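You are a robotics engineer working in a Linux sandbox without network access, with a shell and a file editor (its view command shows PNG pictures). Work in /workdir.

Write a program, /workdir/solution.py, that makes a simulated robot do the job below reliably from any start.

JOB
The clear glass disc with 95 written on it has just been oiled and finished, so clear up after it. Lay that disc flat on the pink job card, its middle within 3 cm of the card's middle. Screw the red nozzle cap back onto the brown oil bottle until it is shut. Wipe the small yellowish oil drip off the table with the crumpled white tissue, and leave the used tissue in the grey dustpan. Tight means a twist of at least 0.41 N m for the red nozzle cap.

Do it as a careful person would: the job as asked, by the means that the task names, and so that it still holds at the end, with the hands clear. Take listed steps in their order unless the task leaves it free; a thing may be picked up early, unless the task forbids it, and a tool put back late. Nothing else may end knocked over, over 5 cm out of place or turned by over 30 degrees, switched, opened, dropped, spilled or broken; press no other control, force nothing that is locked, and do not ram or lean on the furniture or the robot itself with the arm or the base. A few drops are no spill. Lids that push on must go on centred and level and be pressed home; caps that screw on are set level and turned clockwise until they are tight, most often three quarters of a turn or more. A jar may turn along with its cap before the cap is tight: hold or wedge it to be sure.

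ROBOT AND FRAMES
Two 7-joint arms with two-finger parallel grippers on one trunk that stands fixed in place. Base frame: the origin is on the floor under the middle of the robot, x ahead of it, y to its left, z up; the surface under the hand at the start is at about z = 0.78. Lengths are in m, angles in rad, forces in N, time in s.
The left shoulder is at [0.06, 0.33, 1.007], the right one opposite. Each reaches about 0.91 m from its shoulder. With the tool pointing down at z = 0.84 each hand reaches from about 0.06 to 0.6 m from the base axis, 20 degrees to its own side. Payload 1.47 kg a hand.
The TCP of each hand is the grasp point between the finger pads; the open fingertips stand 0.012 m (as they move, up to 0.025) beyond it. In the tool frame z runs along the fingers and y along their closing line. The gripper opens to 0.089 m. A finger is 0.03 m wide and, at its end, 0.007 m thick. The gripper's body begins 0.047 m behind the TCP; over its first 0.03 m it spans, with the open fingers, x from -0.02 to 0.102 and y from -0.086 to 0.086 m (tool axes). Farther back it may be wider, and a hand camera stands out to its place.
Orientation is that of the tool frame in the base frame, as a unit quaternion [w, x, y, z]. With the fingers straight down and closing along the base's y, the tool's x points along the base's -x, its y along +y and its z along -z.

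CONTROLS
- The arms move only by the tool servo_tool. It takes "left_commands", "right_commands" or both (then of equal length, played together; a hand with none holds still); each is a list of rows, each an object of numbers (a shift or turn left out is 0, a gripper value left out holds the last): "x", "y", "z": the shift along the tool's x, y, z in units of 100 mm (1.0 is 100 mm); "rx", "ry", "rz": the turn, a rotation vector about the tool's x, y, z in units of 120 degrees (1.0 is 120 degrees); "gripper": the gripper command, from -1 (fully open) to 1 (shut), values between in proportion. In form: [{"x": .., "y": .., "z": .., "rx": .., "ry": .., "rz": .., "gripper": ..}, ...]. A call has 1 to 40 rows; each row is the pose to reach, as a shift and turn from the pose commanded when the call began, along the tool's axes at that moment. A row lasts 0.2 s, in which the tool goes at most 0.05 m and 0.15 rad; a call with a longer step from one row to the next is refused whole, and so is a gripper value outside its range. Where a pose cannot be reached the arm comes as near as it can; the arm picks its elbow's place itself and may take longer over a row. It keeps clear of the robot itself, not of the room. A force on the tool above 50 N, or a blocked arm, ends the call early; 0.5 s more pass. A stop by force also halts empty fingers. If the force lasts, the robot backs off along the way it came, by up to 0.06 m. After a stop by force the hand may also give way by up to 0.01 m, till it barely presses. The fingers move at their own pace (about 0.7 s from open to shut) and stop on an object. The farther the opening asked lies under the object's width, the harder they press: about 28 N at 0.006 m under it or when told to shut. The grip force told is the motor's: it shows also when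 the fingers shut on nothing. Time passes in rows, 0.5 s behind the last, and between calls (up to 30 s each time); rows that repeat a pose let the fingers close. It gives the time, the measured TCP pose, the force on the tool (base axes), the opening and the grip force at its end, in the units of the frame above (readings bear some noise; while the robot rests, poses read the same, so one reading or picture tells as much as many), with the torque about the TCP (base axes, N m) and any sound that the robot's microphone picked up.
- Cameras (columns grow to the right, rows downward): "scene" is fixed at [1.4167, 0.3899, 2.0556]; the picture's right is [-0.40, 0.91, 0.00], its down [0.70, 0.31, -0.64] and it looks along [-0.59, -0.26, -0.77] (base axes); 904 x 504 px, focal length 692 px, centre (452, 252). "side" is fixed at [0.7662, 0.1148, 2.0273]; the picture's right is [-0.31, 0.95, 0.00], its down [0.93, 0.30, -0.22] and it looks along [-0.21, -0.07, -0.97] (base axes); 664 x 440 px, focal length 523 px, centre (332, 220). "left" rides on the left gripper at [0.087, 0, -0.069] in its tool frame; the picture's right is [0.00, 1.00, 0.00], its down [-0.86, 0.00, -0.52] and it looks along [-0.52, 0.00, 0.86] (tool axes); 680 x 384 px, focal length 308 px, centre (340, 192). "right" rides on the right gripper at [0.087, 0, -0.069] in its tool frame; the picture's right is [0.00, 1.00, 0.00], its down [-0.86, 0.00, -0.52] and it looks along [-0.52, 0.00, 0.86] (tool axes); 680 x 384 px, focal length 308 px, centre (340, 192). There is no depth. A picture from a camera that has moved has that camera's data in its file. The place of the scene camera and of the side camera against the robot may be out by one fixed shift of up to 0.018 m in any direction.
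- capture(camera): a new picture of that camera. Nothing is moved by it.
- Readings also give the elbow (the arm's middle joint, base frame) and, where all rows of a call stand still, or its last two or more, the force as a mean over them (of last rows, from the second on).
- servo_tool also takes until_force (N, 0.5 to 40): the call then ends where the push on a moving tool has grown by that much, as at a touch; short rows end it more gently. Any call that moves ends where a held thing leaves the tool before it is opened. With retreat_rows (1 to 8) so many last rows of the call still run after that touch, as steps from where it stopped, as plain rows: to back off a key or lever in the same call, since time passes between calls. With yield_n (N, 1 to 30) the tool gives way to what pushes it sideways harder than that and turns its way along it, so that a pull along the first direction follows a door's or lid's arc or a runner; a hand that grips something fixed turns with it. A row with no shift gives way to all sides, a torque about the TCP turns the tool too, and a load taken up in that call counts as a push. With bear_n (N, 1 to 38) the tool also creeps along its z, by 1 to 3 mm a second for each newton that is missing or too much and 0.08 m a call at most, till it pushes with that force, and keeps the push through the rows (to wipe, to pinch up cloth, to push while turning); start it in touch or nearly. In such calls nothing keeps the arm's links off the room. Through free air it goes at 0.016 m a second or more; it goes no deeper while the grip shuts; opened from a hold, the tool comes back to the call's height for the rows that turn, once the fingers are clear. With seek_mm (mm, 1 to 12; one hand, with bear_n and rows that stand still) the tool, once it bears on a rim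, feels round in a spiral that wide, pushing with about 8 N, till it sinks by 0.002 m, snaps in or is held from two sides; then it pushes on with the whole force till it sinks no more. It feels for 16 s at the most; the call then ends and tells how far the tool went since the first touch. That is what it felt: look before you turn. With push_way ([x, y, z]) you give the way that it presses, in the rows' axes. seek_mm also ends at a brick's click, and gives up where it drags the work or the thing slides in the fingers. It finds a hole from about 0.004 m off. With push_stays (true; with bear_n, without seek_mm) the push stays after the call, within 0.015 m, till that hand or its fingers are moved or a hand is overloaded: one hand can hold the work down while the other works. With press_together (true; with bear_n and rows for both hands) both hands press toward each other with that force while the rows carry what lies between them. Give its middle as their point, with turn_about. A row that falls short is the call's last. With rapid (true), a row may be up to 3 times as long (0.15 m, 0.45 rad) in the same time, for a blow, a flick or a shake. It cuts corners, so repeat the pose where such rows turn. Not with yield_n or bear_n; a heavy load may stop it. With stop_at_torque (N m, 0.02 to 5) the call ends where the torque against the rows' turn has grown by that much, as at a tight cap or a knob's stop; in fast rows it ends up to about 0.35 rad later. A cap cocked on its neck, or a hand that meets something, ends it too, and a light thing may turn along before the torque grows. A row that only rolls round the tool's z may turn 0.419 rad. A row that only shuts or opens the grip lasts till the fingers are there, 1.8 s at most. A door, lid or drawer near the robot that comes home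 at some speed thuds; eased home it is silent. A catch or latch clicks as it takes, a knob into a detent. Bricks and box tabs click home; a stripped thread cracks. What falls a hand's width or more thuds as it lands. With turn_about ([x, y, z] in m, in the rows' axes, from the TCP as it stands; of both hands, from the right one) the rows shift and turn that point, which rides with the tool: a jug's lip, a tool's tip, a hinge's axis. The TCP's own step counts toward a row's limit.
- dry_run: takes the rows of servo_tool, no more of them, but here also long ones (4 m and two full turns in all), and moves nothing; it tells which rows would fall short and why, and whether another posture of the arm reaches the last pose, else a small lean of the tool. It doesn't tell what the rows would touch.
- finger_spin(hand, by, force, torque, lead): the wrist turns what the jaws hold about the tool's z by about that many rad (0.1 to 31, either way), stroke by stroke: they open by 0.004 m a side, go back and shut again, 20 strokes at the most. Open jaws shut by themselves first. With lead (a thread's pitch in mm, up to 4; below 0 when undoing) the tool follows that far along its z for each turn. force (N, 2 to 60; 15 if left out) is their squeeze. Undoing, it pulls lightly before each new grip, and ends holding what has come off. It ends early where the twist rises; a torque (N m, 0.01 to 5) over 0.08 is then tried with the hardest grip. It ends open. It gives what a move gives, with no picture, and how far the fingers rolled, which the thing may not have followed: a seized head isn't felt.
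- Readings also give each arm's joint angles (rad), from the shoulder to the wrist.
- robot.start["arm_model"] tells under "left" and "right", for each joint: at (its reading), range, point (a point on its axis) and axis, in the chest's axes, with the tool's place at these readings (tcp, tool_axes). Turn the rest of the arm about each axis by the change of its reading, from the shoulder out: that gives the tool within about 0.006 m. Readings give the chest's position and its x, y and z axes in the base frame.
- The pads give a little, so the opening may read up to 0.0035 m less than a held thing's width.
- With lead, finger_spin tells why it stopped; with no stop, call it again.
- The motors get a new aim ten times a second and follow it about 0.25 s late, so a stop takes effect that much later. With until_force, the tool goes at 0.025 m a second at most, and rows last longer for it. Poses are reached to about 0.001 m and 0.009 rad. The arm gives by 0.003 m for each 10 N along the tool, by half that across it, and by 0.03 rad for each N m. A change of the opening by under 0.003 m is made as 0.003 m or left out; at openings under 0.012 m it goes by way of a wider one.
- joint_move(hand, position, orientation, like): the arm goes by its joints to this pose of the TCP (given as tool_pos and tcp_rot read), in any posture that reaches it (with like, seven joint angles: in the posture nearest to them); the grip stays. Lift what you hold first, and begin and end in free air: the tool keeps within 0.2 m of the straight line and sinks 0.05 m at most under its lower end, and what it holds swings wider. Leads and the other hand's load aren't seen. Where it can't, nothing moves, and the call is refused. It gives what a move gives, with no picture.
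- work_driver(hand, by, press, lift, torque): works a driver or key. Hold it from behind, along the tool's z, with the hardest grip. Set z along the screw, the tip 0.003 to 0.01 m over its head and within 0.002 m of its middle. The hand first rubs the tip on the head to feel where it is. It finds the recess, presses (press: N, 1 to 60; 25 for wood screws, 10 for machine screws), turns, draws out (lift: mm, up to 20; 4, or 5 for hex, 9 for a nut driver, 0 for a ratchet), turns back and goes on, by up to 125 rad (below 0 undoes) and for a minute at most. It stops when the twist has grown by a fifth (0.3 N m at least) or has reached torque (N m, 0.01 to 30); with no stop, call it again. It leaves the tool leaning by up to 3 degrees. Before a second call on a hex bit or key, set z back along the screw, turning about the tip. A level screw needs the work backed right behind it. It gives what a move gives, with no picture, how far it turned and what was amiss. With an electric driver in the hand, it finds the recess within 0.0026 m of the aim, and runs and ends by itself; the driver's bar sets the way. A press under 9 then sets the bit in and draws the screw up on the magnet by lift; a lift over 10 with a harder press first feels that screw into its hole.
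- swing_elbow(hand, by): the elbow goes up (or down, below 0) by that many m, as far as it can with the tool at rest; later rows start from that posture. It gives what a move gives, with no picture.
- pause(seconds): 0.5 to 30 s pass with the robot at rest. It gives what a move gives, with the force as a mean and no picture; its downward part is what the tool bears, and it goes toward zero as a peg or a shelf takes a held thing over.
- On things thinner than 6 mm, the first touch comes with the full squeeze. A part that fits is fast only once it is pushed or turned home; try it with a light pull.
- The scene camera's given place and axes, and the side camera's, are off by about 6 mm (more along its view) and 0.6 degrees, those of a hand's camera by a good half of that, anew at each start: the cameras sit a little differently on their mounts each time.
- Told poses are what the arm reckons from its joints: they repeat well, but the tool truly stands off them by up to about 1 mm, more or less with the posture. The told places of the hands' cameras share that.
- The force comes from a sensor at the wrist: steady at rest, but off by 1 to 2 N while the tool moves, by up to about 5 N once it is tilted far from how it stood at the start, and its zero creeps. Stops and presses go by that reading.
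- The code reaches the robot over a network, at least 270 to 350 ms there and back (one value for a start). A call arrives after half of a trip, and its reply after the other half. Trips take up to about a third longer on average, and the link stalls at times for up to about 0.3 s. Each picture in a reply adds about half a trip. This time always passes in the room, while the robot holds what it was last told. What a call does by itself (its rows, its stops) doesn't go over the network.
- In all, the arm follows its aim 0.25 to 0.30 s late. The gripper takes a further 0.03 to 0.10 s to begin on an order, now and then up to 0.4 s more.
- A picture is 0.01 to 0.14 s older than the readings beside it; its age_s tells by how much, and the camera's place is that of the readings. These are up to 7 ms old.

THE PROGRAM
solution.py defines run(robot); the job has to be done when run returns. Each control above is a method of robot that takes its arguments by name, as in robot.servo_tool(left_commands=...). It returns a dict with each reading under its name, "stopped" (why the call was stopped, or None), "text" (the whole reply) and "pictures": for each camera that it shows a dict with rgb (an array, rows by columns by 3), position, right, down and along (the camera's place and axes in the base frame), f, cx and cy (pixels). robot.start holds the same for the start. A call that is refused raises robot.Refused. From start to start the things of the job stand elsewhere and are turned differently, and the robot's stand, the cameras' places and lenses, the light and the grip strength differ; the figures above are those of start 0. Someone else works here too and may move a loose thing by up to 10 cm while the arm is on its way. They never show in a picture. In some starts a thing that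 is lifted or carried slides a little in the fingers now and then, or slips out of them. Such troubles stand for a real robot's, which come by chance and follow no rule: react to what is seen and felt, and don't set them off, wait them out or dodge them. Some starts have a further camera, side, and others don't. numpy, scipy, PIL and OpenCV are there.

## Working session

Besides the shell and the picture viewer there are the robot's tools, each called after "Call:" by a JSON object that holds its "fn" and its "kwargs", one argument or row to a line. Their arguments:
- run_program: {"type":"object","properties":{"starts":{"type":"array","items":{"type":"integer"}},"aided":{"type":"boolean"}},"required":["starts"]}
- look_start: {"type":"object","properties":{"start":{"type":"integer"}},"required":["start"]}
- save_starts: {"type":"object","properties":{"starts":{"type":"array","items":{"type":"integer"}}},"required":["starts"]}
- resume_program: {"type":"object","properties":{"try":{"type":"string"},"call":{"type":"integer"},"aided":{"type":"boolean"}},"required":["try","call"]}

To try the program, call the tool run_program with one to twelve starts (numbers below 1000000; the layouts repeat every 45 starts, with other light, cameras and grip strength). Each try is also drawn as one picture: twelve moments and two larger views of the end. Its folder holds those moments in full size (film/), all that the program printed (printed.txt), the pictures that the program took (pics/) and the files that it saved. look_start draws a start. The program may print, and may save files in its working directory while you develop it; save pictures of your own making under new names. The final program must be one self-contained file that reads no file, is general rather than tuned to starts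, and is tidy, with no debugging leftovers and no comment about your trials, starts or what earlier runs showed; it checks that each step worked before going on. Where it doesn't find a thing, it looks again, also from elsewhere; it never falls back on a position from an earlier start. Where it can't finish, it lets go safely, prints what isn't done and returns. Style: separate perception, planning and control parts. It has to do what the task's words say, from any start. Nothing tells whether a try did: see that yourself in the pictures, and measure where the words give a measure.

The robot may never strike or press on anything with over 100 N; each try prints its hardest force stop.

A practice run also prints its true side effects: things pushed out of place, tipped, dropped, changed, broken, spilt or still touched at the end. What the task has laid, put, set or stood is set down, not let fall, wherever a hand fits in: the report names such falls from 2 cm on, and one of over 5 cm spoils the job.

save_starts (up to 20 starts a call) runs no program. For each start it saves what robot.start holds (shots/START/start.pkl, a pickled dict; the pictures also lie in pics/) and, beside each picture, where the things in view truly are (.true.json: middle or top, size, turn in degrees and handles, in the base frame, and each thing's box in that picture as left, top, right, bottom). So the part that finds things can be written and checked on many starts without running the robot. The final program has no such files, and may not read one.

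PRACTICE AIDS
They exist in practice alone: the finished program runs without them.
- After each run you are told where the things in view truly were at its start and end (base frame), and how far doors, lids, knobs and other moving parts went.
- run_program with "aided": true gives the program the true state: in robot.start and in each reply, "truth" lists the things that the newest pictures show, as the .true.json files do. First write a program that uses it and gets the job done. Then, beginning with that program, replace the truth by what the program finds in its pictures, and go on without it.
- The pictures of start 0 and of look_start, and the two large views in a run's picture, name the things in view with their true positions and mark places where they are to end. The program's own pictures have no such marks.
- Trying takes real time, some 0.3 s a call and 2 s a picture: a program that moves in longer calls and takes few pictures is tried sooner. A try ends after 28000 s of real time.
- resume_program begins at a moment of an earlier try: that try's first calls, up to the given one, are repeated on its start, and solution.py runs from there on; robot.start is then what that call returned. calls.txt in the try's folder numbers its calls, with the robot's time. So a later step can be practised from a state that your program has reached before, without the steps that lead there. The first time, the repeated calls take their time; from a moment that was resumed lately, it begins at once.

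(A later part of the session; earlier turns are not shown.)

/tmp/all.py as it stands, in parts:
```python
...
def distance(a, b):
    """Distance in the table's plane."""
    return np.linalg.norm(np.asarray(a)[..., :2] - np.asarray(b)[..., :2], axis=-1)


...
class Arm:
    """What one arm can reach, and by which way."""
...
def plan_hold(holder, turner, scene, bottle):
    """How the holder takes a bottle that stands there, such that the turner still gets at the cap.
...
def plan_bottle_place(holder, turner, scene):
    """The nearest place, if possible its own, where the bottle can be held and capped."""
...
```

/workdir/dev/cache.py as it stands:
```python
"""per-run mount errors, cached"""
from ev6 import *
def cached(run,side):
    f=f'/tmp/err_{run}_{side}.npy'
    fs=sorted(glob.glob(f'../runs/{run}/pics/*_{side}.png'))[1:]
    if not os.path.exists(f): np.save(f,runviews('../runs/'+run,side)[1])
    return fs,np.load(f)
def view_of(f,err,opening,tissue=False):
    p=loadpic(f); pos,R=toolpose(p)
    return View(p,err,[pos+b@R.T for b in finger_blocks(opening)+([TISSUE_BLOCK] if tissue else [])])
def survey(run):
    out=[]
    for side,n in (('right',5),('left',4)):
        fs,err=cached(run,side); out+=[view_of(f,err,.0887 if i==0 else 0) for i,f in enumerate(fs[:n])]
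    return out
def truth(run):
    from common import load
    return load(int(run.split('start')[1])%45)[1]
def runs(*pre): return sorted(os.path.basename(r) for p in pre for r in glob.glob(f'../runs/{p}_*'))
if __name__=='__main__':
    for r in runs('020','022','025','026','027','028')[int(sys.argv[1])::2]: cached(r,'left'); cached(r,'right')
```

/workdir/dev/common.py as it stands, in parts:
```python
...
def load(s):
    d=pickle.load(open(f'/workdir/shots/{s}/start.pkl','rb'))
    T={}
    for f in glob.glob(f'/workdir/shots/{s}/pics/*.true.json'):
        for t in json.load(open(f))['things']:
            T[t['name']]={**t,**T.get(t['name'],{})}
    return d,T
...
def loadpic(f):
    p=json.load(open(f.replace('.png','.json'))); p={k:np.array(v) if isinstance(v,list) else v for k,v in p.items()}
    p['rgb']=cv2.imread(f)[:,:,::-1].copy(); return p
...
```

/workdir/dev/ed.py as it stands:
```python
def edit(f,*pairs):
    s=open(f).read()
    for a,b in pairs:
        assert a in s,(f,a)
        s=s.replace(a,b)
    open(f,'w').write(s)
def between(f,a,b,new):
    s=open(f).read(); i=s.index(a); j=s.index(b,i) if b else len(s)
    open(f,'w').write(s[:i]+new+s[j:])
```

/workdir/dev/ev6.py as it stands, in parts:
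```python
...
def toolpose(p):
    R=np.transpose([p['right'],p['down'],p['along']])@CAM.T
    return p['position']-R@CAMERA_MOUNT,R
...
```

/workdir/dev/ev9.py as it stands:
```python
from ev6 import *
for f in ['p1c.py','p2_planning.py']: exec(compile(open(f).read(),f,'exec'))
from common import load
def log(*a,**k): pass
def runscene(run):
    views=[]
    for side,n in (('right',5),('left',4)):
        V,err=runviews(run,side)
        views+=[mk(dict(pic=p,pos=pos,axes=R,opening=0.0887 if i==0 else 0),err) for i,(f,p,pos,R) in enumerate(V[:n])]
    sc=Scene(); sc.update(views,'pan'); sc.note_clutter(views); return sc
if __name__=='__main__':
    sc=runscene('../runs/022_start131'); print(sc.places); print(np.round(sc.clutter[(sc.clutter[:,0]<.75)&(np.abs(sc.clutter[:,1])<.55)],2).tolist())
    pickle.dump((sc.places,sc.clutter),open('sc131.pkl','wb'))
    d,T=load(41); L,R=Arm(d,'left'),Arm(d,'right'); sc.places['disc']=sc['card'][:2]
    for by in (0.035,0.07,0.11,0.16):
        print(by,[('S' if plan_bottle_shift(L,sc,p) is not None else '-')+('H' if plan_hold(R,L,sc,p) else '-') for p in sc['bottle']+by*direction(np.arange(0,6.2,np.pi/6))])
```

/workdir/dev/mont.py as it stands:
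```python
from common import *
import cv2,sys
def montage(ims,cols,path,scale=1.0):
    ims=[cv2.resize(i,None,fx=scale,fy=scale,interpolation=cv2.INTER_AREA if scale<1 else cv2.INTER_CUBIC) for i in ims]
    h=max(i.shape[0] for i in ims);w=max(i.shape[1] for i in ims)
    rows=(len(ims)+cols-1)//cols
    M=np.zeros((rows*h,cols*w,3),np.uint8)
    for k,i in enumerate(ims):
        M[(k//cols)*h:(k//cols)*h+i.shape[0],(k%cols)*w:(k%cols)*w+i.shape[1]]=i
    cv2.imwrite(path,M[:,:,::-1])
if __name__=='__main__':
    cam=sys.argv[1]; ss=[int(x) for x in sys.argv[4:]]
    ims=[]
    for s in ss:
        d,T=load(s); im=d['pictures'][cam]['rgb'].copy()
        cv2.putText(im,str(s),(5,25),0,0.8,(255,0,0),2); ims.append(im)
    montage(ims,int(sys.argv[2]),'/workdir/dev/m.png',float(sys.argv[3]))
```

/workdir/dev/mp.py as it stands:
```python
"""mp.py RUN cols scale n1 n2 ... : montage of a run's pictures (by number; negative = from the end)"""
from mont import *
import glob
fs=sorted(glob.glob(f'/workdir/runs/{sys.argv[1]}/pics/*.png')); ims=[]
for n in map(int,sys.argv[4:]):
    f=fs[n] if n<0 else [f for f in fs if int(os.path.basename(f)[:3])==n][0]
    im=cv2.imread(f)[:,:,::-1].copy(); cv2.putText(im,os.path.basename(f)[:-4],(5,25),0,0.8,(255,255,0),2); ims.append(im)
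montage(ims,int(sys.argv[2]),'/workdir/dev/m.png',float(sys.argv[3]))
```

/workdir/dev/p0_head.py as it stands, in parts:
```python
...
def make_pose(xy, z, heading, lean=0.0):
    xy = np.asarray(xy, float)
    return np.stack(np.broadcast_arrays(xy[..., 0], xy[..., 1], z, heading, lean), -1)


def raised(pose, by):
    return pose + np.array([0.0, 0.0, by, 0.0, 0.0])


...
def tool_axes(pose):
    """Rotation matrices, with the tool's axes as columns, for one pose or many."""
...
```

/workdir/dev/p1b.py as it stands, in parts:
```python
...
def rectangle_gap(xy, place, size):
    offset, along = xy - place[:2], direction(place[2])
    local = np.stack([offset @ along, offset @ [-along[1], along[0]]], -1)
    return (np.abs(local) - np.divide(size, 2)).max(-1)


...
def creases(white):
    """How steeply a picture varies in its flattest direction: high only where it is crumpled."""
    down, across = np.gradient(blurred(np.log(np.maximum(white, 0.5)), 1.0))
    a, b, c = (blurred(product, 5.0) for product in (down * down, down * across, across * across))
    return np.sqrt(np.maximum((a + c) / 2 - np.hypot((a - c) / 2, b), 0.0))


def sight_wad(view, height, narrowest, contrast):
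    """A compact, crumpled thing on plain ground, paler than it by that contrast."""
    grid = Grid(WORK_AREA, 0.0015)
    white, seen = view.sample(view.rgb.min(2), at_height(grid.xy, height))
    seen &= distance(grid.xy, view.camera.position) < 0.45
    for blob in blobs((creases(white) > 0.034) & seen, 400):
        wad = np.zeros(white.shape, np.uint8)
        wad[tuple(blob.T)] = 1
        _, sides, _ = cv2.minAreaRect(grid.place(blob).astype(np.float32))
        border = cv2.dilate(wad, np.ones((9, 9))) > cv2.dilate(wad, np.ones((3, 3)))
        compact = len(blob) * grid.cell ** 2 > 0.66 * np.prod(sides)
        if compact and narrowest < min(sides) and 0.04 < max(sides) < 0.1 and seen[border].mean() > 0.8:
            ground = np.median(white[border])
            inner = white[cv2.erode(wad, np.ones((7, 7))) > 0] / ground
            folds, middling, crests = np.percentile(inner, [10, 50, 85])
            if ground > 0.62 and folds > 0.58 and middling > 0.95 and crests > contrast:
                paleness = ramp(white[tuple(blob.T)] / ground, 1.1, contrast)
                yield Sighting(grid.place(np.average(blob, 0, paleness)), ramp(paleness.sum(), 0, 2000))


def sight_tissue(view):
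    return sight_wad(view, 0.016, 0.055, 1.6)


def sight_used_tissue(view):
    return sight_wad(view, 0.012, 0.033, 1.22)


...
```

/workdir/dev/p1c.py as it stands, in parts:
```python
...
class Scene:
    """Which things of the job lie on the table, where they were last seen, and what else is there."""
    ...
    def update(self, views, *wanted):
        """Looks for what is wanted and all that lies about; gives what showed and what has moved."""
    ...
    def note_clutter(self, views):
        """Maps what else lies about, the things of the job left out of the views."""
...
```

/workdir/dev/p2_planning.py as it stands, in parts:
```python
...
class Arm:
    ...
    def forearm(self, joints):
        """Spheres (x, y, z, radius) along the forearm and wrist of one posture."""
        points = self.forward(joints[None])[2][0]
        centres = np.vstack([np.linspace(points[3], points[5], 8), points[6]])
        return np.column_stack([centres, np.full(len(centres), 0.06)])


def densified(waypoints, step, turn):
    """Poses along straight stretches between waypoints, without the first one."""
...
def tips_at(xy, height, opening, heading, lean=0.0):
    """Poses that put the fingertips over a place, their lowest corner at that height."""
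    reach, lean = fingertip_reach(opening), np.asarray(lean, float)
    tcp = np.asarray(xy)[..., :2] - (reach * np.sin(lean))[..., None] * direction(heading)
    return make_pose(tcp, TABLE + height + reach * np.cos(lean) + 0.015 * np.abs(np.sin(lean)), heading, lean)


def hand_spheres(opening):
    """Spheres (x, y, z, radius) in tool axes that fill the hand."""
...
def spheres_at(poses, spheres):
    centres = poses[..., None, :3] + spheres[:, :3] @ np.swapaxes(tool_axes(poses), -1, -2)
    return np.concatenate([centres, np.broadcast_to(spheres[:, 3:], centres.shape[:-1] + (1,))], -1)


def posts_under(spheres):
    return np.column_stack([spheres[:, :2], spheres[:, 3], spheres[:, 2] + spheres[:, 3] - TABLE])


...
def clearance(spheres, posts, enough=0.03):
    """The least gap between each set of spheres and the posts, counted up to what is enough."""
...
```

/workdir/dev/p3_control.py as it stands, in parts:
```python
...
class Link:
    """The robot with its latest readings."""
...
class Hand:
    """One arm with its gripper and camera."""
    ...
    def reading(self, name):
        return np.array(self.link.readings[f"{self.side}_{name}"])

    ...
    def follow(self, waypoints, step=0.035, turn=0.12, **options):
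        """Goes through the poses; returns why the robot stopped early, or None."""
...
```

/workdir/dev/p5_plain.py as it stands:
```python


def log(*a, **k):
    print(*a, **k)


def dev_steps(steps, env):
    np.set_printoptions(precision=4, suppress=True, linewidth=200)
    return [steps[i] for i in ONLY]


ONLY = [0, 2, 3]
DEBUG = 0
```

```bash
cd /workdir/dev; cat > /tmp/e.py <<'E'
from ed import *
edit('p1b.py',('def sight_wad(view, height, narrowest, contrast):','def sight_wad(view, height, narrowest, contrast, crumpling):'),
('(creases(white) > 0.034) & seen','(creases(white) > crumpling) & seen'),
('sight_wad(view, 0.016, 0.055, 1.6)','sight_wad(view, height=0.016, narrowest=0.055, contrast=1.6, crumpling=0.034)'),
('''    return sight_wad(view, 0.012, 0.033, 1.22)''','''    """Squeezed and oily, it is smaller and duller; on a smooth ground faint creases tell it."""
    for crumpling in (0.034, 0.024):
        yield from sight_wad(view, height=0.012, narrowest=0.03, contrast=1.18, crumpling=crumpling)'''))
E
PYTHONPATH=. python3 /tmp/e.py; cat > ev19.py <<'E'
from cache import *
for r in runs('022','028')[int(sys.argv[1])::2]:
    fs,err=cached(r,'right'); TT=truth(r); T=TT['dustpan']; pan=np.array([*T['top'][:2],np.radians(T['yaw'])])
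    if 'in pan' not in open(f'../runs/{r}/printed.txt').read(): continue
    o=[]
    for i,f in list(enumerate(fs))[:5]+list(enumerate(fs))[-5:]:
        p=loadpic(f)
        v=view_of(f,err,0 if i<5 else .05, i>=5 and distance(p['position'],pan)>.4)
        for s in sight_used_tissue(v):
            kind='IN' if rectangle_gap(s.place,pan,(.15,.2))<0 else 'T' if distance(s.place,TT['crumpled tissue']['centre'])<.03 else 'FP%s'%np.round(s.place,2)
            if kind!='T': o.append(os.path.basename(f)[:3]+kind+'(%.2f)'%s.match)
    print(r,*o)
E
python3 ev19.py 0 > /tmp/a.txt & python3 ev19.py 1; wait; cat /tmp/a.txt
```

```text
022_start120 009FP[ 0.66 -0.56](0.07) 009FP[ 0.84 -0.48](0.12) 009FP[ 0.86 -0.22](0.14) 012FP[ 0.85 -0.48](0.11) 161FP[ 0.85 -0.48](0.12) 166IN(0.11) 166FP[ 0.97 -0.2 ](0.12) 166FP[ 0.85 -0.48](0.13) 166IN(0.10) 167IN(0.11) 167FP[ 0.85 -0.48](0.11) 167IN(0.09)
022_start123 007FP[ 0.66 -0.56](0.07) 010FP[ 0.84 -0.48](0.13) 012FP[ 0.85 -0.48](0.13) 159FP[ 0.84 -0.48](0.13) 165IN(0.12) 165FP[ 0.84 -0.48](0.13) 165IN(0.10) 166IN(0.15) 166FP[ 0.84 -0.48](0.13) 166IN(0.12)
028_start142 009FP[ 0.66 -0.56](0.07) 009FP[ 0.84 -0.48](0.12) 012FP[ 0.85 -0.48](0.11) 122FP[ 0.65 -0.56](0.09) 122FP[ 0.84 -0.48](0.12) 128IN(0.14) 128FP[ 0.65 -0.56](0.09) 128FP[ 0.84 -0.48](0.12) 128IN(0.12) 129IN(0.14) 129FP[ 0.65 -0.56](0.09) 129FP[ 0.84 -0.48](0.11) 129IN(0.13)
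028_start154 001FP[0.4 0.2](0.07) 009FP[ 0.65 -0.51](0.07) 009FP[ 0.84 -0.43](0.12) 012FP[ 0.84 -0.43](0.11) 132IN(0.10) 132FP[ 0.65 -0.51](0.07) 132IN(0.10) 132FP[ 0.84 -0.43](0.12) 134FP[ 0.65 -0.51](0.07) 134IN(0.12) 134FP[ 0.84 -0.43](0.12) 137IN(0.08) 137IN(0.10) 139IN(0.15) 139FP[ 0.96 -0.6 ](0.13) 141IN(0.18) 141IN(0.15) 141FP[ 0.85 -0.43](0.11) 141FP[0.94 0.04](0.04)
028_start163 004FP[0.33 0.01](0.05) 007FP[ 0.66 -0.56](0.08) 009FP[ 0.66 -0.56](0.07) 009FP[ 0.84 -0.48](0.13) 012FP[ 0.85 -0.48](0.14) 012FP[0.93 0.18](0.14) 127FP[ 0.85 -0.48](0.14) 133IN(0.11) 133FP[ 0.85 -0.48](0.14) 135IN(0.11) 135FP[ 0.85 -0.48](0.14) 138IN(0.13) 138FP[ 0.85 -0.47](0.15) 138IN(0.12) 139IN(0.13) 139FP[ 0.85 -0.47](0.15) 139IN(0.12)
022_start119 007FP[ 0.81 -0.23](0.29) 007FP[ 0.67 -0.56](0.08) 007FP[ 0.81 -0.23](0.32) 009FP[ 0.66 -0.56](0.08) 009FP[ 0.85 -0.48](0.12) 012FP[ 0.87 -0.21](0.12) 012FP[ 0.85 -0.48](0.12) 012FP[ 0.93 -0.32](0.05) 153FP[ 0.85 -0.48](0.13) 159IN(0.08) 159FP[ 0.77 -0.24](0.12) 159IN(0.07) 159FP[ 0.85 -0.48](0.13) 160IN(0.07) 160IN(0.07) 160FP[ 0.85 -0.48](0.12) 162IN(0.07) 162IN(0.07) 162FP[ 0.85 -0.48](0.13)
022_start121 004FP[ 0.38 -0.04](0.05) 007FP[ 0.74 -0.3 ](0.12) 009FP[ 0.71 -0.3 ](0.08) 012FP[ 0.85 -0.58](0.14) 146FP[ 0.7  -0.27](0.06) 154IN(0.07) 154FP[ 0.85 -0.58](0.13) 155IN(0.07) 155FP[ 0.85 -0.58](0.13)
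028_start126 004FP[0.29 0.03](0.07) 009FP[ 0.66 -0.51](0.08) 009FP[ 0.84 -0.43](0.12) 159FP[ 0.66 -0.51](0.08) 165IN(0.12) 165FP[ 0.84 -0.43](0.12) 166FP[ 0.66 -0.51](0.08) 166IN(0.12) 166FP[ 0.84 -0.43](0.12) 168IN(0.09) 168FP[ 0.66 -0.51](0.08) 168IN(0.11) 168FP[ 0.84 -0.43](0.12)
028_start139 009FP[ 0.66 -0.61](0.07) 009FP[ 0.77 -0.2 ](0.06) 009FP[ 0.84 -0.53](0.12) 012FP[ 0.85 -0.53](0.12) 125FP[ 0.85 -0.53](0.12) 131IN(0.11) 131FP[ 0.85 -0.53](0.12) 131IN(0.09) 132IN(0.10) 132FP[ 0.85 -0.53](0.12) 132IN(0.10)
028_start153 004FP[0.31 0.12](0.06) 009FP[ 0.66 -0.51](0.07) 009FP[ 0.82 -0.24](0.11) 009FP[ 0.84 -0.43](0.12) 012FP[ 0.85 -0.43](0.11) 125FP[ 0.84 -0.43](0.12) 131IN(0.16) 131FP[ 0.85 -0.43](0.12) 131IN(0.14) 132IN(0.16) 132IN(0.09) 132FP[ 0.85 -0.43](0.12) 132IN(0.13)
028_start156 001FP[ 0.36 -0.01](0.06) 009FP[ 0.84 -0.53](0.12) 012FP[ 0.85 -0.53](0.11) 132FP[ 0.84 -0.53](0.12) 132IN(0.09) 133IN(0.08) 133FP[ 0.84 -0.53](0.12) 135FP[ 0.65 -0.61](0.07) 135FP[ 0.84 -0.53](0.12) 135IN(0.10) 138IN(0.15) 140IN(0.09) 140FP[ 0.84 -0.54](0.11)
028_start160 004FP[0.28 0.05](0.05) 007FP[ 0.66 -0.56](0.08) 009FP[ 0.66 -0.56](0.07) 009FP[ 0.84 -0.48](0.13) 012FP[ 1.1  -0.21](0.11) 012FP[ 0.85 -0.48](0.12) 123FP[ 0.85 -0.48](0.13) 129IN(0.13) 129FP[ 0.85 -0.48](0.13) 129IN(0.11) 130IN(0.13) 130FP[ 0.85 -0.48](0.13) 130IN(0.11)
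028_start169 001FP[0.42 0.24](0.06) 009FP[ 0.71 -0.51](0.07) 012FP[ 0.9  -0.43](0.12) 164FP[ 0.7  -0.52](0.08) 164FP[ 0.89 -0.43](0.13) 169IN(0.12) 169FP[ 0.7  -0.52](0.09) 169FP[ 0.89 -0.43](0.13) 170IN(0.12) 170FP[ 0.7  -0.52](0.08) 170FP[ 0.89 -0.43](0.13)
```

```bash
cd /workdir/dev; cat > /tmp/e.py <<'E'
from ed import *
edit('p1b.py',('def sight_wad(view, height, narrowest, contrast, crumpling):','def sight_wad(view, height, narrowest, contrast):'),
('(creases(white) > crumpling) & seen','(creases(white) > 0.034) & seen'),
(', contrast=1.6, crumpling=0.034)',', contrast=1.6)'),
('''    """Squeezed and oily, it is smaller and duller; on a smooth ground faint creases tell it."""
    for crumpling in (0.034, 0.024):
        yield from sight_wad(view, height=0.012, narrowest=0.03, contrast=1.18, crumpling=crumpling)''','''    return sight_wad(view, height=0.012, narrowest=0.03, contrast=1.19)'''))
E
PYTHONPATH=. python3 /tmp/e.py; python3 ev19.py 0 > /tmp/a.txt & python3 ev19.py 1; wait; cat /tmp/a.txt; sed -n '55,100p' ../runs/028_start172/calls.txt | tr '\n' ';'; cat > /tmp/t.py <<'E'
from ev9 import *
from cache import *
views=survey('028_start172'); sc=Scene(); sc.update(views,'pan'); sc.note_clutter(views)
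d,T=load(172%45); L,R=Arm(d,'left'),Arm(d,'right'); sc.places['disc']=sc['card'][:2]
print(sc.places); p=plan_bottle_place(R,L,sc); print(p, L.shoulder, L.length)
pose,_,_=plan_hold(R,L,sc,p); print(pose)
for f in sorted(glob.glob('../runs/028_start172/pics/*.png'))[14:40]:
    pos,Rm=toolpose(loadpic(f)); print(os.path.basename(f),pos,np.round(np.arctan2(Rm[0,1],-Rm[1,1]),2),np.round(np.arctan2(Rm[2,0],-Rm[2,2]),2))
E
PYTHONPATH=. python3 /tmp/t.py
```

```text
022_start120 166IN(0.11) 166FP[ 0.97 -0.2 ](0.12) 167IN(0.10)
022_start123 165IN(0.12) 166IN(0.14)
028_start142 128IN(0.14) 129IN(0.14)
028_start154 132IN(0.10) 137IN(0.08) 141IN(0.18)
028_start163 133IN(0.11) 135IN(0.11) 138IN(0.13) 139IN(0.13)
022_start119 007FP[ 0.81 -0.23](0.29) 159IN(0.08) 160IN(0.07) 162IN(0.07)
022_start121 154IN(0.07) 155IN(0.07)
028_start126 168IN(0.09)
028_start139 131IN(0.10) 132IN(0.10)
028_start153 131IN(0.16) 132IN(0.16)
028_start156
028_start160 012FP[ 1.1  -0.21](0.10) 129IN(0.13) 130IN(0.12)
028_start169 169IN(0.12) 170IN(0.12)
55 118.5 s servo_tool;56 121.8 s servo_tool;57 122.2 s capture;58 127.8 s servo_tool;59 129.5 s servo_tool;60 133.7 s joint_move;61 136.0 s servo_tool;62 136.4 s capture;63 141.3 s servo_tool;64 141.7 s capture;65 143.7 s servo_tool;66 145.8 s servo_tool;67 147.8 s servo_tool;68 151.2 s servo_tool;69 151.7 s capture;70 154.8 s servo_tool;71 156.0 s servo_tool;72 160.1 s servo_tool;73 161.6 s servo_tool;74 164.9 s servo_tool;75 169.1 s joint_move;76 172.2 s servo_tool;77 172.5 s capture;78 175.4 s servo_tool;79 175.8 s capture;80 178.1 s servo_tool;81 181.5 s servo_tool;82 181.8 s capture;83 188.7 s servo_tool;84 189.8 s servo_tool;85 194.1 s joint_move;86 196.5 s servo_tool;87 196.9 s capture;88 201.9 s servo_tool;89 202.2 s capture;90 204.2 s servo_tool;91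 206.3 s servo_tool;92 207.5 s servo_tool;93 210.9 s servo_tool;94 211.3 s capture;95 214.3 s servo_tool;96 215.4 s servo_tool;97 219.5 s servo_tool;98 221.1 s servo_tool;99 224.6 s servo_tool;100 228.7 s joint_move;Traceback (most recent call last):
  File "/tmp/t.py", line 1, in <module>
    from ev9 import *
  File "/workdir/dev/ev9.py", line 1, in <module>
    from ev6 import *
  File "/workdir/dev/ev6.py", line 1, in <module>
    from ev import *
  File "/workdir/dev/ev.py", line 3, in <module>
    from mont import montage
  File "/workdir/dev/mont.py", line 1, in <module>
    from common import *
  File "/workdir/dev/common.py", line 9, in <module>
    import cv2
ModuleNotFoundError: No module named 'cv2'
```

```bash
cd /workdir/dev; cp /tmp/t.py t3.py; python3 t3.py; python3 mp.py 028_start172 3 0.6 $(ls ../runs/028_start172/pics/*.png | xargs -n1 basename | cut -c1-3 | sed -n '19,24p' | sed 's/^0*//')
```

```text
{'drip': array([ 0.3315, -0.2005]), 'cap': array([0.4905, 0.239 ]), 'card': array([0.4045, 0.3359, 0.6335]), 'disc': array([0.4045, 0.3359]), 'bottle': array([0.7218, 0.13  ]), 'pan': array([ 0.9273, -0.1751,  0.3027]), 'tissue': array([ 0.4775, -0.3451])}
[0.7218 0.165 ] [0.06   0.3301] 0.6487790940254192
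[0.7081 0.1622 0.837  0.2057 1.4835]
030_left.png [0.2185 0.1198 0.8481] -0.94 -0.01
044_left.png [0.3395 0.3337 1.0506] 0.02 0.35
046_left.png [0.4118 0.2543 1.0512] -0.21 0.34
049_left.png [0.5273 0.1883 1.0512] -0.29 0.7
053_left.png [0.6955 0.1365 0.9994] -0.29 -0.01
055_left.png [0.7123 0.1312 0.9556] -0.29 -0.0
068_left.png [0.5323 0.2098 1.0518] -0.24 0.67
072_left.png [0.7131 0.1668 0.9823] 0.2 -0.0
078_right.png [0.6792 0.1565 0.9252] 0.21 1.49
081_right.png [0.6788 0.1581 0.8357] 0.21 1.48
087_left.png [0.4905 0.2383 1.0208] 0.02 -0.0
098_left.png [0.411  0.2545 1.0514] -0.21 0.35
100_left.png [0.5319 0.2122 1.0514] -0.24 0.68
104_left.png [0.7133 0.1663 0.9816] 0.21 -0.01
110_right.png [0.6793 0.1572 0.9254] 0.21 1.48
113_right.png [0.6791 0.1585 0.8366] 0.21 1.48
118_left.png [0.4899 0.2379 1.0212] 0.02 -0.0
128_left.png [0.4118 0.2554 1.0526] -0.21 0.35
130_left.png [0.5314 0.2128 1.0518] -0.24 0.68
133_left.png [0.7123 0.1657 0.9808] 0.2 -0.0
140_right.png [0.6791 0.1574 0.9263] 0.21 1.48
142_right.png [0.679  0.1587 0.8354] 0.21 1.48
148_left.png [0.49   0.2382 1.0202] 0.01 -0.0
157_left.png [0.4106 0.2544 1.0502] -0.21 0.34
159_left.png [0.5312 0.2125 1.0516] -0.24 0.68
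162_left.png [0.7134 0.1647 0.9806] 0.21 -0.0
```

View /workdir/dev/m.png

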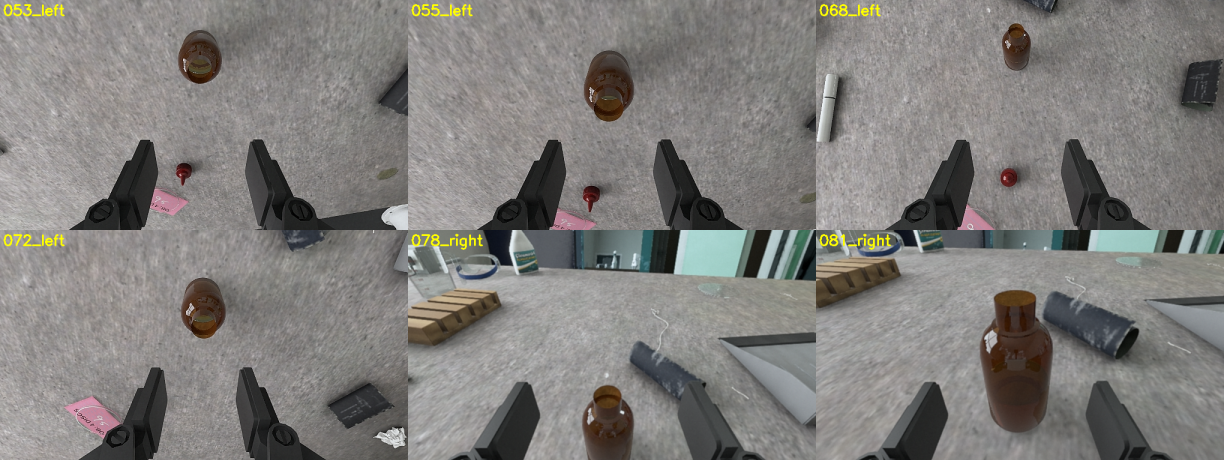

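```bash
cd /workdir/dev; cat p0_head.py p1a.py p1b.py p1c.py p2_planning.py p3_control.py p5_plain.py > ../solution.py; cat >> ../solution.py <<'E'

def run(robot):
    np.set_printoptions(precision=3, suppress=True, linewidth=200)
    link = Link(robot); L, R = Hand(link, 'left'), Hand(link, 'right')
    j = R.reading("joint angles"); print(R.pose, j, R.reading('elbow'), R.arm.forearm(j))
    own = posts_under(np.vstack([spheres_at(R.pose, hand_spheres(0.05)), R.arm.forearm(j)]))
    first = True
    for xy in [(.49,.24),(.49,.26),(.49,.28),(.56,.26),(.56,.28),(.42,.22),(.42,.25)]:
        o=[]
        for h in (0, .8, 1.6, 2.3, -1.2):
            pose = tips_at(xy, .003, .048, h)
            poses = densified([L.pose, make_pose(xy, 1.02, h), pose], .03, .3)
            origin, axes = L.reading("tool_pos"), L.axes
            shifts = (poses[:, :3] - origin) @ axes / 0.1
            turns = Rotation.from_matrix(axes.T @ tool_axes(poses)).as_rotvec() / np.radians(120)
            rows = [dict(zip(("x", "y", "z", "rx", "ry", "rz"), row)) for row in np.hstack([shifts, turns]).tolist()]
            r = robot.dry_run(left_commands=rows)
            if first: print(r.keys(), r['text']); first = False
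            print(xy, h, len(rows), '%.3f' % clearance(spheres_at(pose, hand_spheres(.048)), own, .2), r['text'][:110].replace('\n',' '))
E
```

```text
(no output)
```

Call:
{"fn": "resume_program", "kwargs": {
  "try": "028_start172",
  "call": 69
}}

```text
start 172: the program ran to its end; ended at 165 s after 35 calls; force stops 0; side effects: oil bottle is still touched; picture: runs/029_start172/film.png
truly, at the start (base frame, m): seamed glass disc middle [0.242, 0.09, 0.782], turned -149.0 degrees; job card middle [0.404, 0.337, 0.781], turned 36.0 degrees; oil bottle middle [0.722, 0.131, 0.834], turned -119.0 degrees; crumpled tissue middle [0.484, -0.35, 0.796], its own corners [[0.455, -0.325, 0.78], [0.461, -0.379, 0.792], [0.506, -0.37, 0.78], [0.51, -0.34, 0.79]], 26% lying open; dustpan top [0.925, -0.177, 0.785], turned 17.0 degrees; curled sandpaper middle [0.571, -0.182, 0.801], its own corners [[0.608, -0.207, 0.83], [0.533, -0.16, 0.83], [0.542, -0.144, 0.81], [0.617, -0.19, 0.809]], 36% lying open; red nozzle cap middle [0.49, 0.24, 0.802], turned -90.0 degrees
truly, at the end (base frame, m): seamed glass disc middle [0.405, 0.335, 0.785], turned -149.0 degrees; job card middle [0.404, 0.337, 0.781], turned 36.0 degrees; oil bottle middle [0.722, 0.167, 0.834], turned -120.0 degrees; crumpled tissue middle [0.484, -0.35, 0.796], its own corners [[0.455, -0.325, 0.78], [0.461, -0.379, 0.792], [0.506, -0.37, 0.78], [0.51, -0.34, 0.79]], 26% lying open; dustpan top [0.925, -0.177, 0.785], turned 17.0 degrees; curled sandpaper middle [0.859, 0.106, 0.804], its own corners [[0.901, 0.152, 0.83], [0.819, 0.057, 0.83], [0.806, 0.069, 0.809], [0.888, 0.163, 0.809]], 32% lying open; red nozzle cap middle [0.49, 0.24, 0.802], turned -90.0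 degrees; thread end middle [0.853, -0.019, 0.781]; white string middle [1.066, 0.11, 0.781]; curled sandpaper middle [0.571, -0.182, 0.801], its own corners [[0.608, -0.207, 0.83], [0.533, -0.16, 0.83], [0.542, -0.144, 0.81], [0.617, -0.19, 0.809]], 36% lying open; paint marker middle [0.71, 0.56, 0.789], turned -15.0 degrees; dustpan middle [0.889, -0.188, 0.812], turned 17.0 degrees
.096] [[ 0.244 -0.114  1.096  0.06 ]
 [ 0.278 -0.086  1.072  0.06 ]
 [ 0.312 -0.058  1.048  0.06 ]
 [ 0.345 -0.03   1.023  0.06 ]
 [ 0.379 -0.002  0.999  0.06 ]
 [ 0.413  0.026  0.975  0.06 ]
 [ 0.447  0.054  0.95   0.06 ]
 [ 0.481  0.082  0.926  0.06 ]
 [ 0.562  0.135  0.85   0.06 ]]
dict_keys(['stopped', 'text', 'every row is in reach', 'pictures']) every row is in reach
(0.49, 0.24) 0 9 0.012 every row is in reach
(0.49, 0.24) 0.8 11 0.003 every row is in reach
(0.49, 0.24) 1.6 14 0.008 every row is in reach
(0.49, 0.24) 2.3 16 0.008 every row is in reach
(0.49, 0.24) -1.2 13 -0.043 left hand would fall short: row 13 (row 13: the arm would meet the other arm; short by 0.018 m and 0.0 rad; no
(0.49, 0.26) 0 9 0.027 every row is in reach
(0.49, 0.26) 0.8 11 0.021 every row is in reach
(0.49, 0.26) 1.6 14 0.024 every row is in reach
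(0.49, 0.26) 2.3 16 0.024 every row is in reach
(0.49, 0.26) -1.2 13 -0.031 every row is in reach
(0.49, 0.28) 0 10 0.043 every row is in reach
(0.49, 0.28) 0.8 11 0.040 every row is in reach
(0.49, 0.28) 1.6 14 0.042 every row is in reach
(0.49, 0.28) 2.3 16 0.041 every row is in reach
(0.49, 0.28) -1.2 13 -0.016 every row is in reach
(0.56, 0.26) 0 11 -0.001 every row is in reach
(0.56, 0.26) 0.8 11 0.010 every row is in reach
(0.56, 0.26) 1.6 14 0.007 every row is in reach
(0.56, 0.26) 2.3 16 0.008 every row is in reach
(0.56, 0.26) -1.2 13 -0.035 every row is in reach
(0.56, 0.28) 0 11 0.019 every row is in reach
(0.56, 0.28) 0.8 11 0.027 every row is in reach
(0.56, 0.28) 1.6 14 0.027 every row is in reach
(0.56, 0.28) 2.3 16 0.028 every row is in reach
(0.56, 0.28) -1.2 13 -0.020 every row is in reach
(0.42, 0.22) 0 11 0.007 left hand would fall short: row 8 (row 8: the arm would meet the other arm; short by 0.026 m and 0.0 rad; anot
(0.42, 0.22) 0.8 11 0.016 left hand would fall short: row 8, 9, 10, 11 (row 8: the arm would meet the other arm; short by 0.012 m and 0.
(0.42, 0.22) 1.6 14 0.011 every row is in reach
(0.42, 0.22) 2.3 16 0.011 every row is in reach
(0.42, 0.22) -1.2 13 -0.040 left hand would fall short: row 8, 9, 10, 11, 12, 13 (row 8: the arm would meet the other arm; short by 0.014 
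(0.42, 0.25) 0 11 0.035 every row is in reach
(0.42, 0.25) 0.8 11 0.044 every row is in reach
(0.42, 0.25) 1.6 14 0.040 every row is in reach
(0.42, 0.25) 2.3 16 0.041 every row is in reach
(0.42, 0.25) -1.2 13 -0.014 left hand would fall short: row 10, 11, 12, 13 (row 10: the arm would meet the other arm; short by 0.02 m and
```

```bash
cd /workdir/dev; cat p0_head.py p1a.py p1b.py p1c.py p2_planning.py p3_control.py p5_plain.py > ../solution.py; cat >> ../solution.py <<'E'

def run(robot):
    np.set_printoptions(precision=3, suppress=True, linewidth=200)
    link = Link(robot); L, R = Hand(link, 'left'), Hand(link, 'right')
    print(L.pose, L.reading("joint angles"), L.reading('elbow'), R.reading('elbow'))
    start = L.pose
    for xy, h in [((.49,.239), .02), ((.49,.239), .8), ((.49,.239), 1.6), ((.49,.255), .02), ((.49,.27), .02)]:
        L.follow([make_pose(xy, 1.02, h)])
        for z in (.055, .02):
            s = L.follow([raised(tips_at(xy, .003, .048, h), z)])
            print(xy, h, z, s, L.pose, L.reading('elbow'), link.readings['text'][:200].replace('\n', ' '))
        L.follow([raised(L.pose, 1.02 - L.pose[2])])
E
```

```text
(no output)
```

Call:
{"fn": "resume_program", "kwargs": {
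  "try": "028_start172",
  "call": 69
}}

```text
start 172: the program ran to its end; ended at 189 s after 20 calls; force stops 0; side effects: oil bottle is still touched; picture: runs/030_start172/film.png
truly, at the start (base frame, m): seamed glass disc middle [0.242, 0.09, 0.782], turned -149.0 degrees; job card middle [0.404, 0.337, 0.781], turned 36.0 degrees; oil bottle middle [0.722, 0.131, 0.834], turned -119.0 degrees; crumpled tissue middle [0.484, -0.35, 0.796], its own corners [[0.455, -0.325, 0.78], [0.461, -0.379, 0.792], [0.506, -0.37, 0.78], [0.51, -0.34, 0.79]], 26% lying open; dustpan top [0.925, -0.177, 0.785], turned 17.0 degrees; curled sandpaper middle [0.571, -0.182, 0.801], its own corners [[0.608, -0.207, 0.83], [0.533, -0.16, 0.83], [0.542, -0.144, 0.81], [0.617, -0.19, 0.809]], 36% lying open; red nozzle cap middle [0.49, 0.24, 0.802], turned -90.0 degrees
truly, at the end (base frame, m): seamed glass disc middle [0.405, 0.335, 0.785], turned -149.0 degrees; job card middle [0.404, 0.337, 0.781], turned 36.0 degrees; oil bottle middle [0.722, 0.167, 0.834], turned -120.0 degrees; crumpled tissue middle [0.484, -0.35, 0.796], its own corners [[0.455, -0.325, 0.78], [0.461, -0.379, 0.792], [0.506, -0.37, 0.78], [0.51, -0.34, 0.79]], 26% lying open; dustpan top [0.925, -0.177, 0.785], turned 17.0 degrees; curled sandpaper middle [0.859, 0.106, 0.804], its own corners [[0.901, 0.152, 0.83], [0.819, 0.057, 0.83], [0.806, 0.069, 0.809], [0.888, 0.163, 0.809]], 32% lying open; red nozzle cap middle [0.49, 0.238, 0.802], turned -93.0 degrees; thread end middle [0.853, -0.019, 0.781]; white string middle [1.066, 0.11, 0.781]; curled sandpaper middle [0.571, -0.182, 0.801], its own corners [[0.608, -0.207, 0.83], [0.533, -0.16, 0.83], [0.542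, -0.144, 0.81], [0.617, -0.19, 0.809]], 36% lying open; paint marker middle [0.71, 0.56, 0.789], turned -15.0 degrees; dustpan middle [0.889, -0.188, 0.812], turned 17.0 degrees
7 0.02  0.002] [0.143 0.294 1.291] t: 157.4 left_tool_pos: [0.4909, 0.239, 0.827] left_tcp_rot: [0.0, 1.0, 0.01, 0.001] left_wrist_force: [0.0, 0.2, 0.1] left_torque: [-0.03, 0.0, 0.0] left_grip_width: 0.0477 left_gripper_force: 0.1 le
(0.49, 0.239) 0.8 0.055 None [0.49  0.239 0.861 0.795 0.003] [0.125 0.308 1.297] t: 162.2 left_tool_pos: [0.4901, 0.2387, 0.8609] left_tcp_rot: [-0.001, 0.922, 0.387, 0.001] left_wrist_force: [0.1, 0.2, 0.3] left_torque: [-0.04, 0.02, 0.01] left_grip_width: 0.0477 left_gripper_for
(0.49, 0.239) 0.8 0.02 None [ 0.49   0.24   0.827  0.799 -0.001] [0.143 0.295 1.291] t: 163.3 left_tool_pos: [0.4901, 0.2396, 0.8268] left_tcp_rot: [0.001, 0.921, 0.389, 0.0] left_wrist_force: [-0.4, 0.3, 0.0] left_torque: [-0.04, -0.05, 0.01] left_grip_width: 0.0477 left_gripper_forc
(0.49, 0.239) 1.6 0.055 None [0.489 0.239 0.861 1.596 0.001] [0.124 0.31  1.297] t: 169.8 left_tool_pos: [0.4891, 0.2389, 0.8611] left_tcp_rot: [-0.001, 0.698, 0.716, 0.0] left_wrist_force: [0.5, 0.2, 0.3] left_torque: [-0.02, 0.09, 0.0] left_grip_width: 0.0477 left_gripper_force:
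(0.49, 0.239) 1.6 0.02 None [0.491 0.239 0.826 1.608 0.   ] [0.144 0.297 1.291] t: 170.9 left_tool_pos: [0.4915, 0.2389, 0.8264] left_tcp_rot: [0.0, 0.694, 0.72, 0.0] left_wrist_force: [0.2, -0.2, 0.4] left_torque: [0.05, 0.02, 0.01] left_grip_width: 0.0477 left_gripper_force: 0.
(0.49, 0.255) 0.02 0.055 None [0.49  0.255 0.861 0.024 0.   ] [0.123 0.312 1.297] t: 178.9 left_tool_pos: [0.4903, 0.2553, 0.8613] left_tcp_rot: [-0.002, 1.0, 0.012, 0.0] left_wrist_force: [-0.1, -0.2, 0.1] left_torque: [0.04, -0.01, 0.01] left_grip_width: 0.0477 left_gripper_force
(0.49, 0.255) 0.02 0.02 None [0.49  0.255 0.826 0.018 0.002] [0.141 0.297 1.291] t: 180.1 left_tool_pos: [0.49, 0.2548, 0.8261] left_tcp_rot: [0.002, 1.0, 0.009, 0.001] left_wrist_force: [0.1, 0.0, 0.2] left_torque: [0.0, 0.02, 0.0] left_grip_width: 0.0477 left_gripper_force: 0.1 
(0.49, 0.27) 0.02 0.055 None [0.49  0.27  0.861 0.02  0.   ] [0.121 0.314 1.298] t: 185.3 left_tool_pos: [0.4899, 0.2704, 0.8611] left_tcp_rot: [-0.003, 1.0, 0.01, 0.0] left_wrist_force: [-0.1, 0.3, -0.2] left_torque: [-0.05, 0.01, 0.01] left_grip_width: 0.0477 left_gripper_force:
(0.49, 0.27) 0.02 0.02 None [ 0.491  0.27   0.83   0.018 -0.002] [0.139 0.3   1.292] t: 186.4 left_tool_pos: [0.4909, 0.2698, 0.8295] left_tcp_rot: [0.003, 1.0, 0.009, -0.001] left_wrist_force: [0.5, 0.7, 3.2] left_torque: [-0.03, 0.05, -0.01] left_grip_width: 0.0507 left_gripper_forc
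```

```bash
cd /workdir/runs; head -c 1500 030_start172/printed.txt; echo; head -c 300 029_start172/printed.txt; echo; sed -n '66,72p' 028_start172/calls.txt; head -3 028_start172/calls.txt; ls 028_start172 028_start172/film
```

```text
[ 0.491  0.239  1.02   0.022 -0.002] [-0.302 -0.141  0.478  2.025  0.068  1.244  0.171] [0.072 0.308 1.304] [ 0.244 -0.114  1.096]
(0.49, 0.239) 0.02 0.055 None [ 0.491  0.24   0.9    0.02  -0.004] [0.108 0.318 1.301] t: 154.7 left_tool_pos: [0.4908, 0.2397, 0.8996] left_tcp_rot: [-0.001, 1.0, 0.01, -0.002] left_wrist_force: [0.0, -0.1, 0.2] left_torque: [0.03, 0.02, 0.0] left_grip_width: 0.0477 left_gripper_force:
(0.49, 0.239) 0.02 0.02 None [0.491 0.239 0.827 0.02  0.002] [0.143 0.294 1.291] t: 157.4 left_tool_pos: [0.4909, 0.239, 0.827] left_tcp_rot: [0.0, 1.0, 0.01, 0.001] left_wrist_force: [0.0, 0.2, 0.1] left_torque: [-0.03, 0.0, 0.0] left_grip_width: 0.0477 left_gripper_force: 0.1 le
(0.49, 0.239) 0.8 0.055 None [0.49  0.239 0.861 0.795 0.003] [0.125 0.308 1.297] t: 162.2 left_tool_pos: [0.4901, 0.2387, 0.8609] left_tcp_rot: [-0.001, 0.922, 0.387, 0.001] left_wrist_force: [0.1, 0.2, 0.3] left_torque: [-0.04, 0.02, 0.01] left_grip_width: 0.0477 left_gripper_for
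(0.49, 0.239) 0.8 0.02 None [ 0.49   0.24   0.827  0.799 -0.001] [0.143 0.295 1.291] t: 163.3 left_tool_pos: [0.4901, 0.2396, 0.8268] left_tcp_rot: [0.001, 0.921, 0.389, 0.0] left_wrist_force: [-0.4, 0.3, 0.0] left_torque: [-0.04, -0.05, 0.01] left_grip_width: 0.0477 left_gripper_forc
(0.49, 0.239) 1.6 0.055 None [0.489 0.239 0.861 1.596 0.001] [0.124 0.31  1.297] t: 169.8 left_tool_pos: [0.4891, 0.2389, 0.8611] left_tcp_rot: [-0.001, 0.698, 0.716, 0.0] left_wrist_force: [0.5, 0.2, 0.3] left_torque: [-0.02, 0.09
[0.709 0.164 0.837 0.204 1.482] [ 0.906  1.093 -0.222  1.227 -2.224  0.737  2.669] [ 0.244 -0.114  1.096] [[ 0.244 -0.114  1.096  0.06 ]
 [ 0.278 -0.086  1.072  0.06 ]
 [ 0.312 -0.058  1.048  0.06 ]
 [ 0.345 -0.03   1.023  0.06 ]
 [ 0.379 -0.002  0.999  0.06 ]
 [ 0.413  0.026  0.975  0.06 ]
 [ 0.447
66 145.8 s servo_tool
67 147.8 s servo_tool
68 151.2 s servo_tool
69 151.7 s capture
70 154.8 s servo_tool
71 156.0 s servo_tool
72 160.1 s servo_tool
1 0.2 s capture
2 2.3 s servo_tool
3 4.5 s servo_tool
028_start172:
calls.txt
film
film.png
pics
printed.txt
solution.py

028_start172/film:
00_0s.png
01_32s.png
02_65s.png
03_93s.png
04_115s.png
05_144s.png
06_169s.png
07_214s.png
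08_254s.png
09_324s.png
10_389s.png
11_470s.png
```

```bash
cd /workdir/dev; cat p0_head.py p1a.py p1b.py p1c.py p2_planning.py p3_control.py p5_plain.py > ../solution.py; cat >> ../solution.py <<'E'

def run(robot):
    np.set_printoptions(precision=3, suppress=True, linewidth=200)
    link = Link(robot); L, R = Hand(link, 'left'), Hand(link, 'right')
    print(R.pose, R.opening, R.reading('gripper_force'))
    for i in range(3):
        R.follow([raised(R.pose, .01)]); print(R.opening)
E
sed -n '100,122p' ../runs/028_start157/calls.txt | tr '\n' ';'
```

```text
100 256.1 s servo_tool;101 256.4 s capture;102 262.9 s servo_tool;103 264.0 s servo_tool;104 264.3 s capture;105 268.4 s servo_tool;106 268.7 s capture;107 274.8 s servo_tool;108 275.1 s capture;109 280.9 s servo_tool;110 281.3 s capture;111 288.6 s servo_tool;112 288.9 s capture;113 296.4 s servo_tool;114 296.7 s capture;115 303.6 s servo_tool;116 303.9 s capture;117 312.5 s servo_tool;118 317.1 s servo_tool;119 317.4 s capture;120 323.3 s servo_tool;121 323.6 s capture;122 331.7 s servo_tool;
```

Call:
{"fn": "resume_program", "kwargs": {
  "try": "028_start157",
  "call": 216
}}

```text
start 157: the program ran to its end; ended at 666 s after 3 calls; force stops 0; side effects: tissue is still touched; picture: runs/031_start157/film.png
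truly, at the start (base frame, m): seamed glass disc middle [0.388, 0.333, 0.782], turned -52.0 degrees; job card middle [0.432, 0.115, 0.781], turned -98.0 degrees; oil bottle middle [0.495, -0.026, 0.834], turned 164.0 degrees; crumpled tissue middle [0.484, -0.3, 0.796], its own corners [[0.455, -0.275, 0.78], [0.461, -0.329, 0.792], [0.506, -0.32, 0.78], [0.51, -0.29, 0.79]], 26% lying open; dustpan top [0.852, -0.222, 0.785], turned -84.0 degrees; curled sandpaper middle [0.571, -0.132, 0.801], its own corners [[0.608, -0.157, 0.83], [0.533, -0.11, 0.83], [0.542, -0.094, 0.81], [0.618, -0.14, 0.809]], 36% lying open; red nozzle cap middle [0.49, 0.29, 0.802], turned -90.0 degrees
truly, at the end (base frame, m): seamed glass disc middle [0.434, 0.115, 0.785], turned -52.0 degrees; job card middle [0.432, 0.115, 0.781], turned -98.0 degrees; oil bottle middle [0.493, -0.025, 0.834], turned 155.0 degrees; crumpled tissue middle [0.587, -0.214, 1.087], its own corners [[0.562, -0.205, 1.067], [0.592, -0.236, 1.073], [0.61, -0.218, 1.095], [0.598, -0.2, 1.097]], 14% lying open; dustpan top [0.852, -0.222, 0.785], turned -84.0 degrees; red nozzle cap middle [0.493, -0.025, 0.898], turned -13.0 degrees; curled sandpaper middle [0.571, -0.132, 0.801], its own corners [[0.608, -0.157, 0.83], [0.533, -0.11, 0.83], [0.542, -0.094, 0.81], [0.618, -0.14, 0.809]], 36% lying open; dustpan middle [0.847, -0.185, 0.812], turned -84.0 degrees
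[ 0.56  -0.221  1.081 -0.003  0.614] 0.0008 27.7
0.0008
0.0008
0.0008
```

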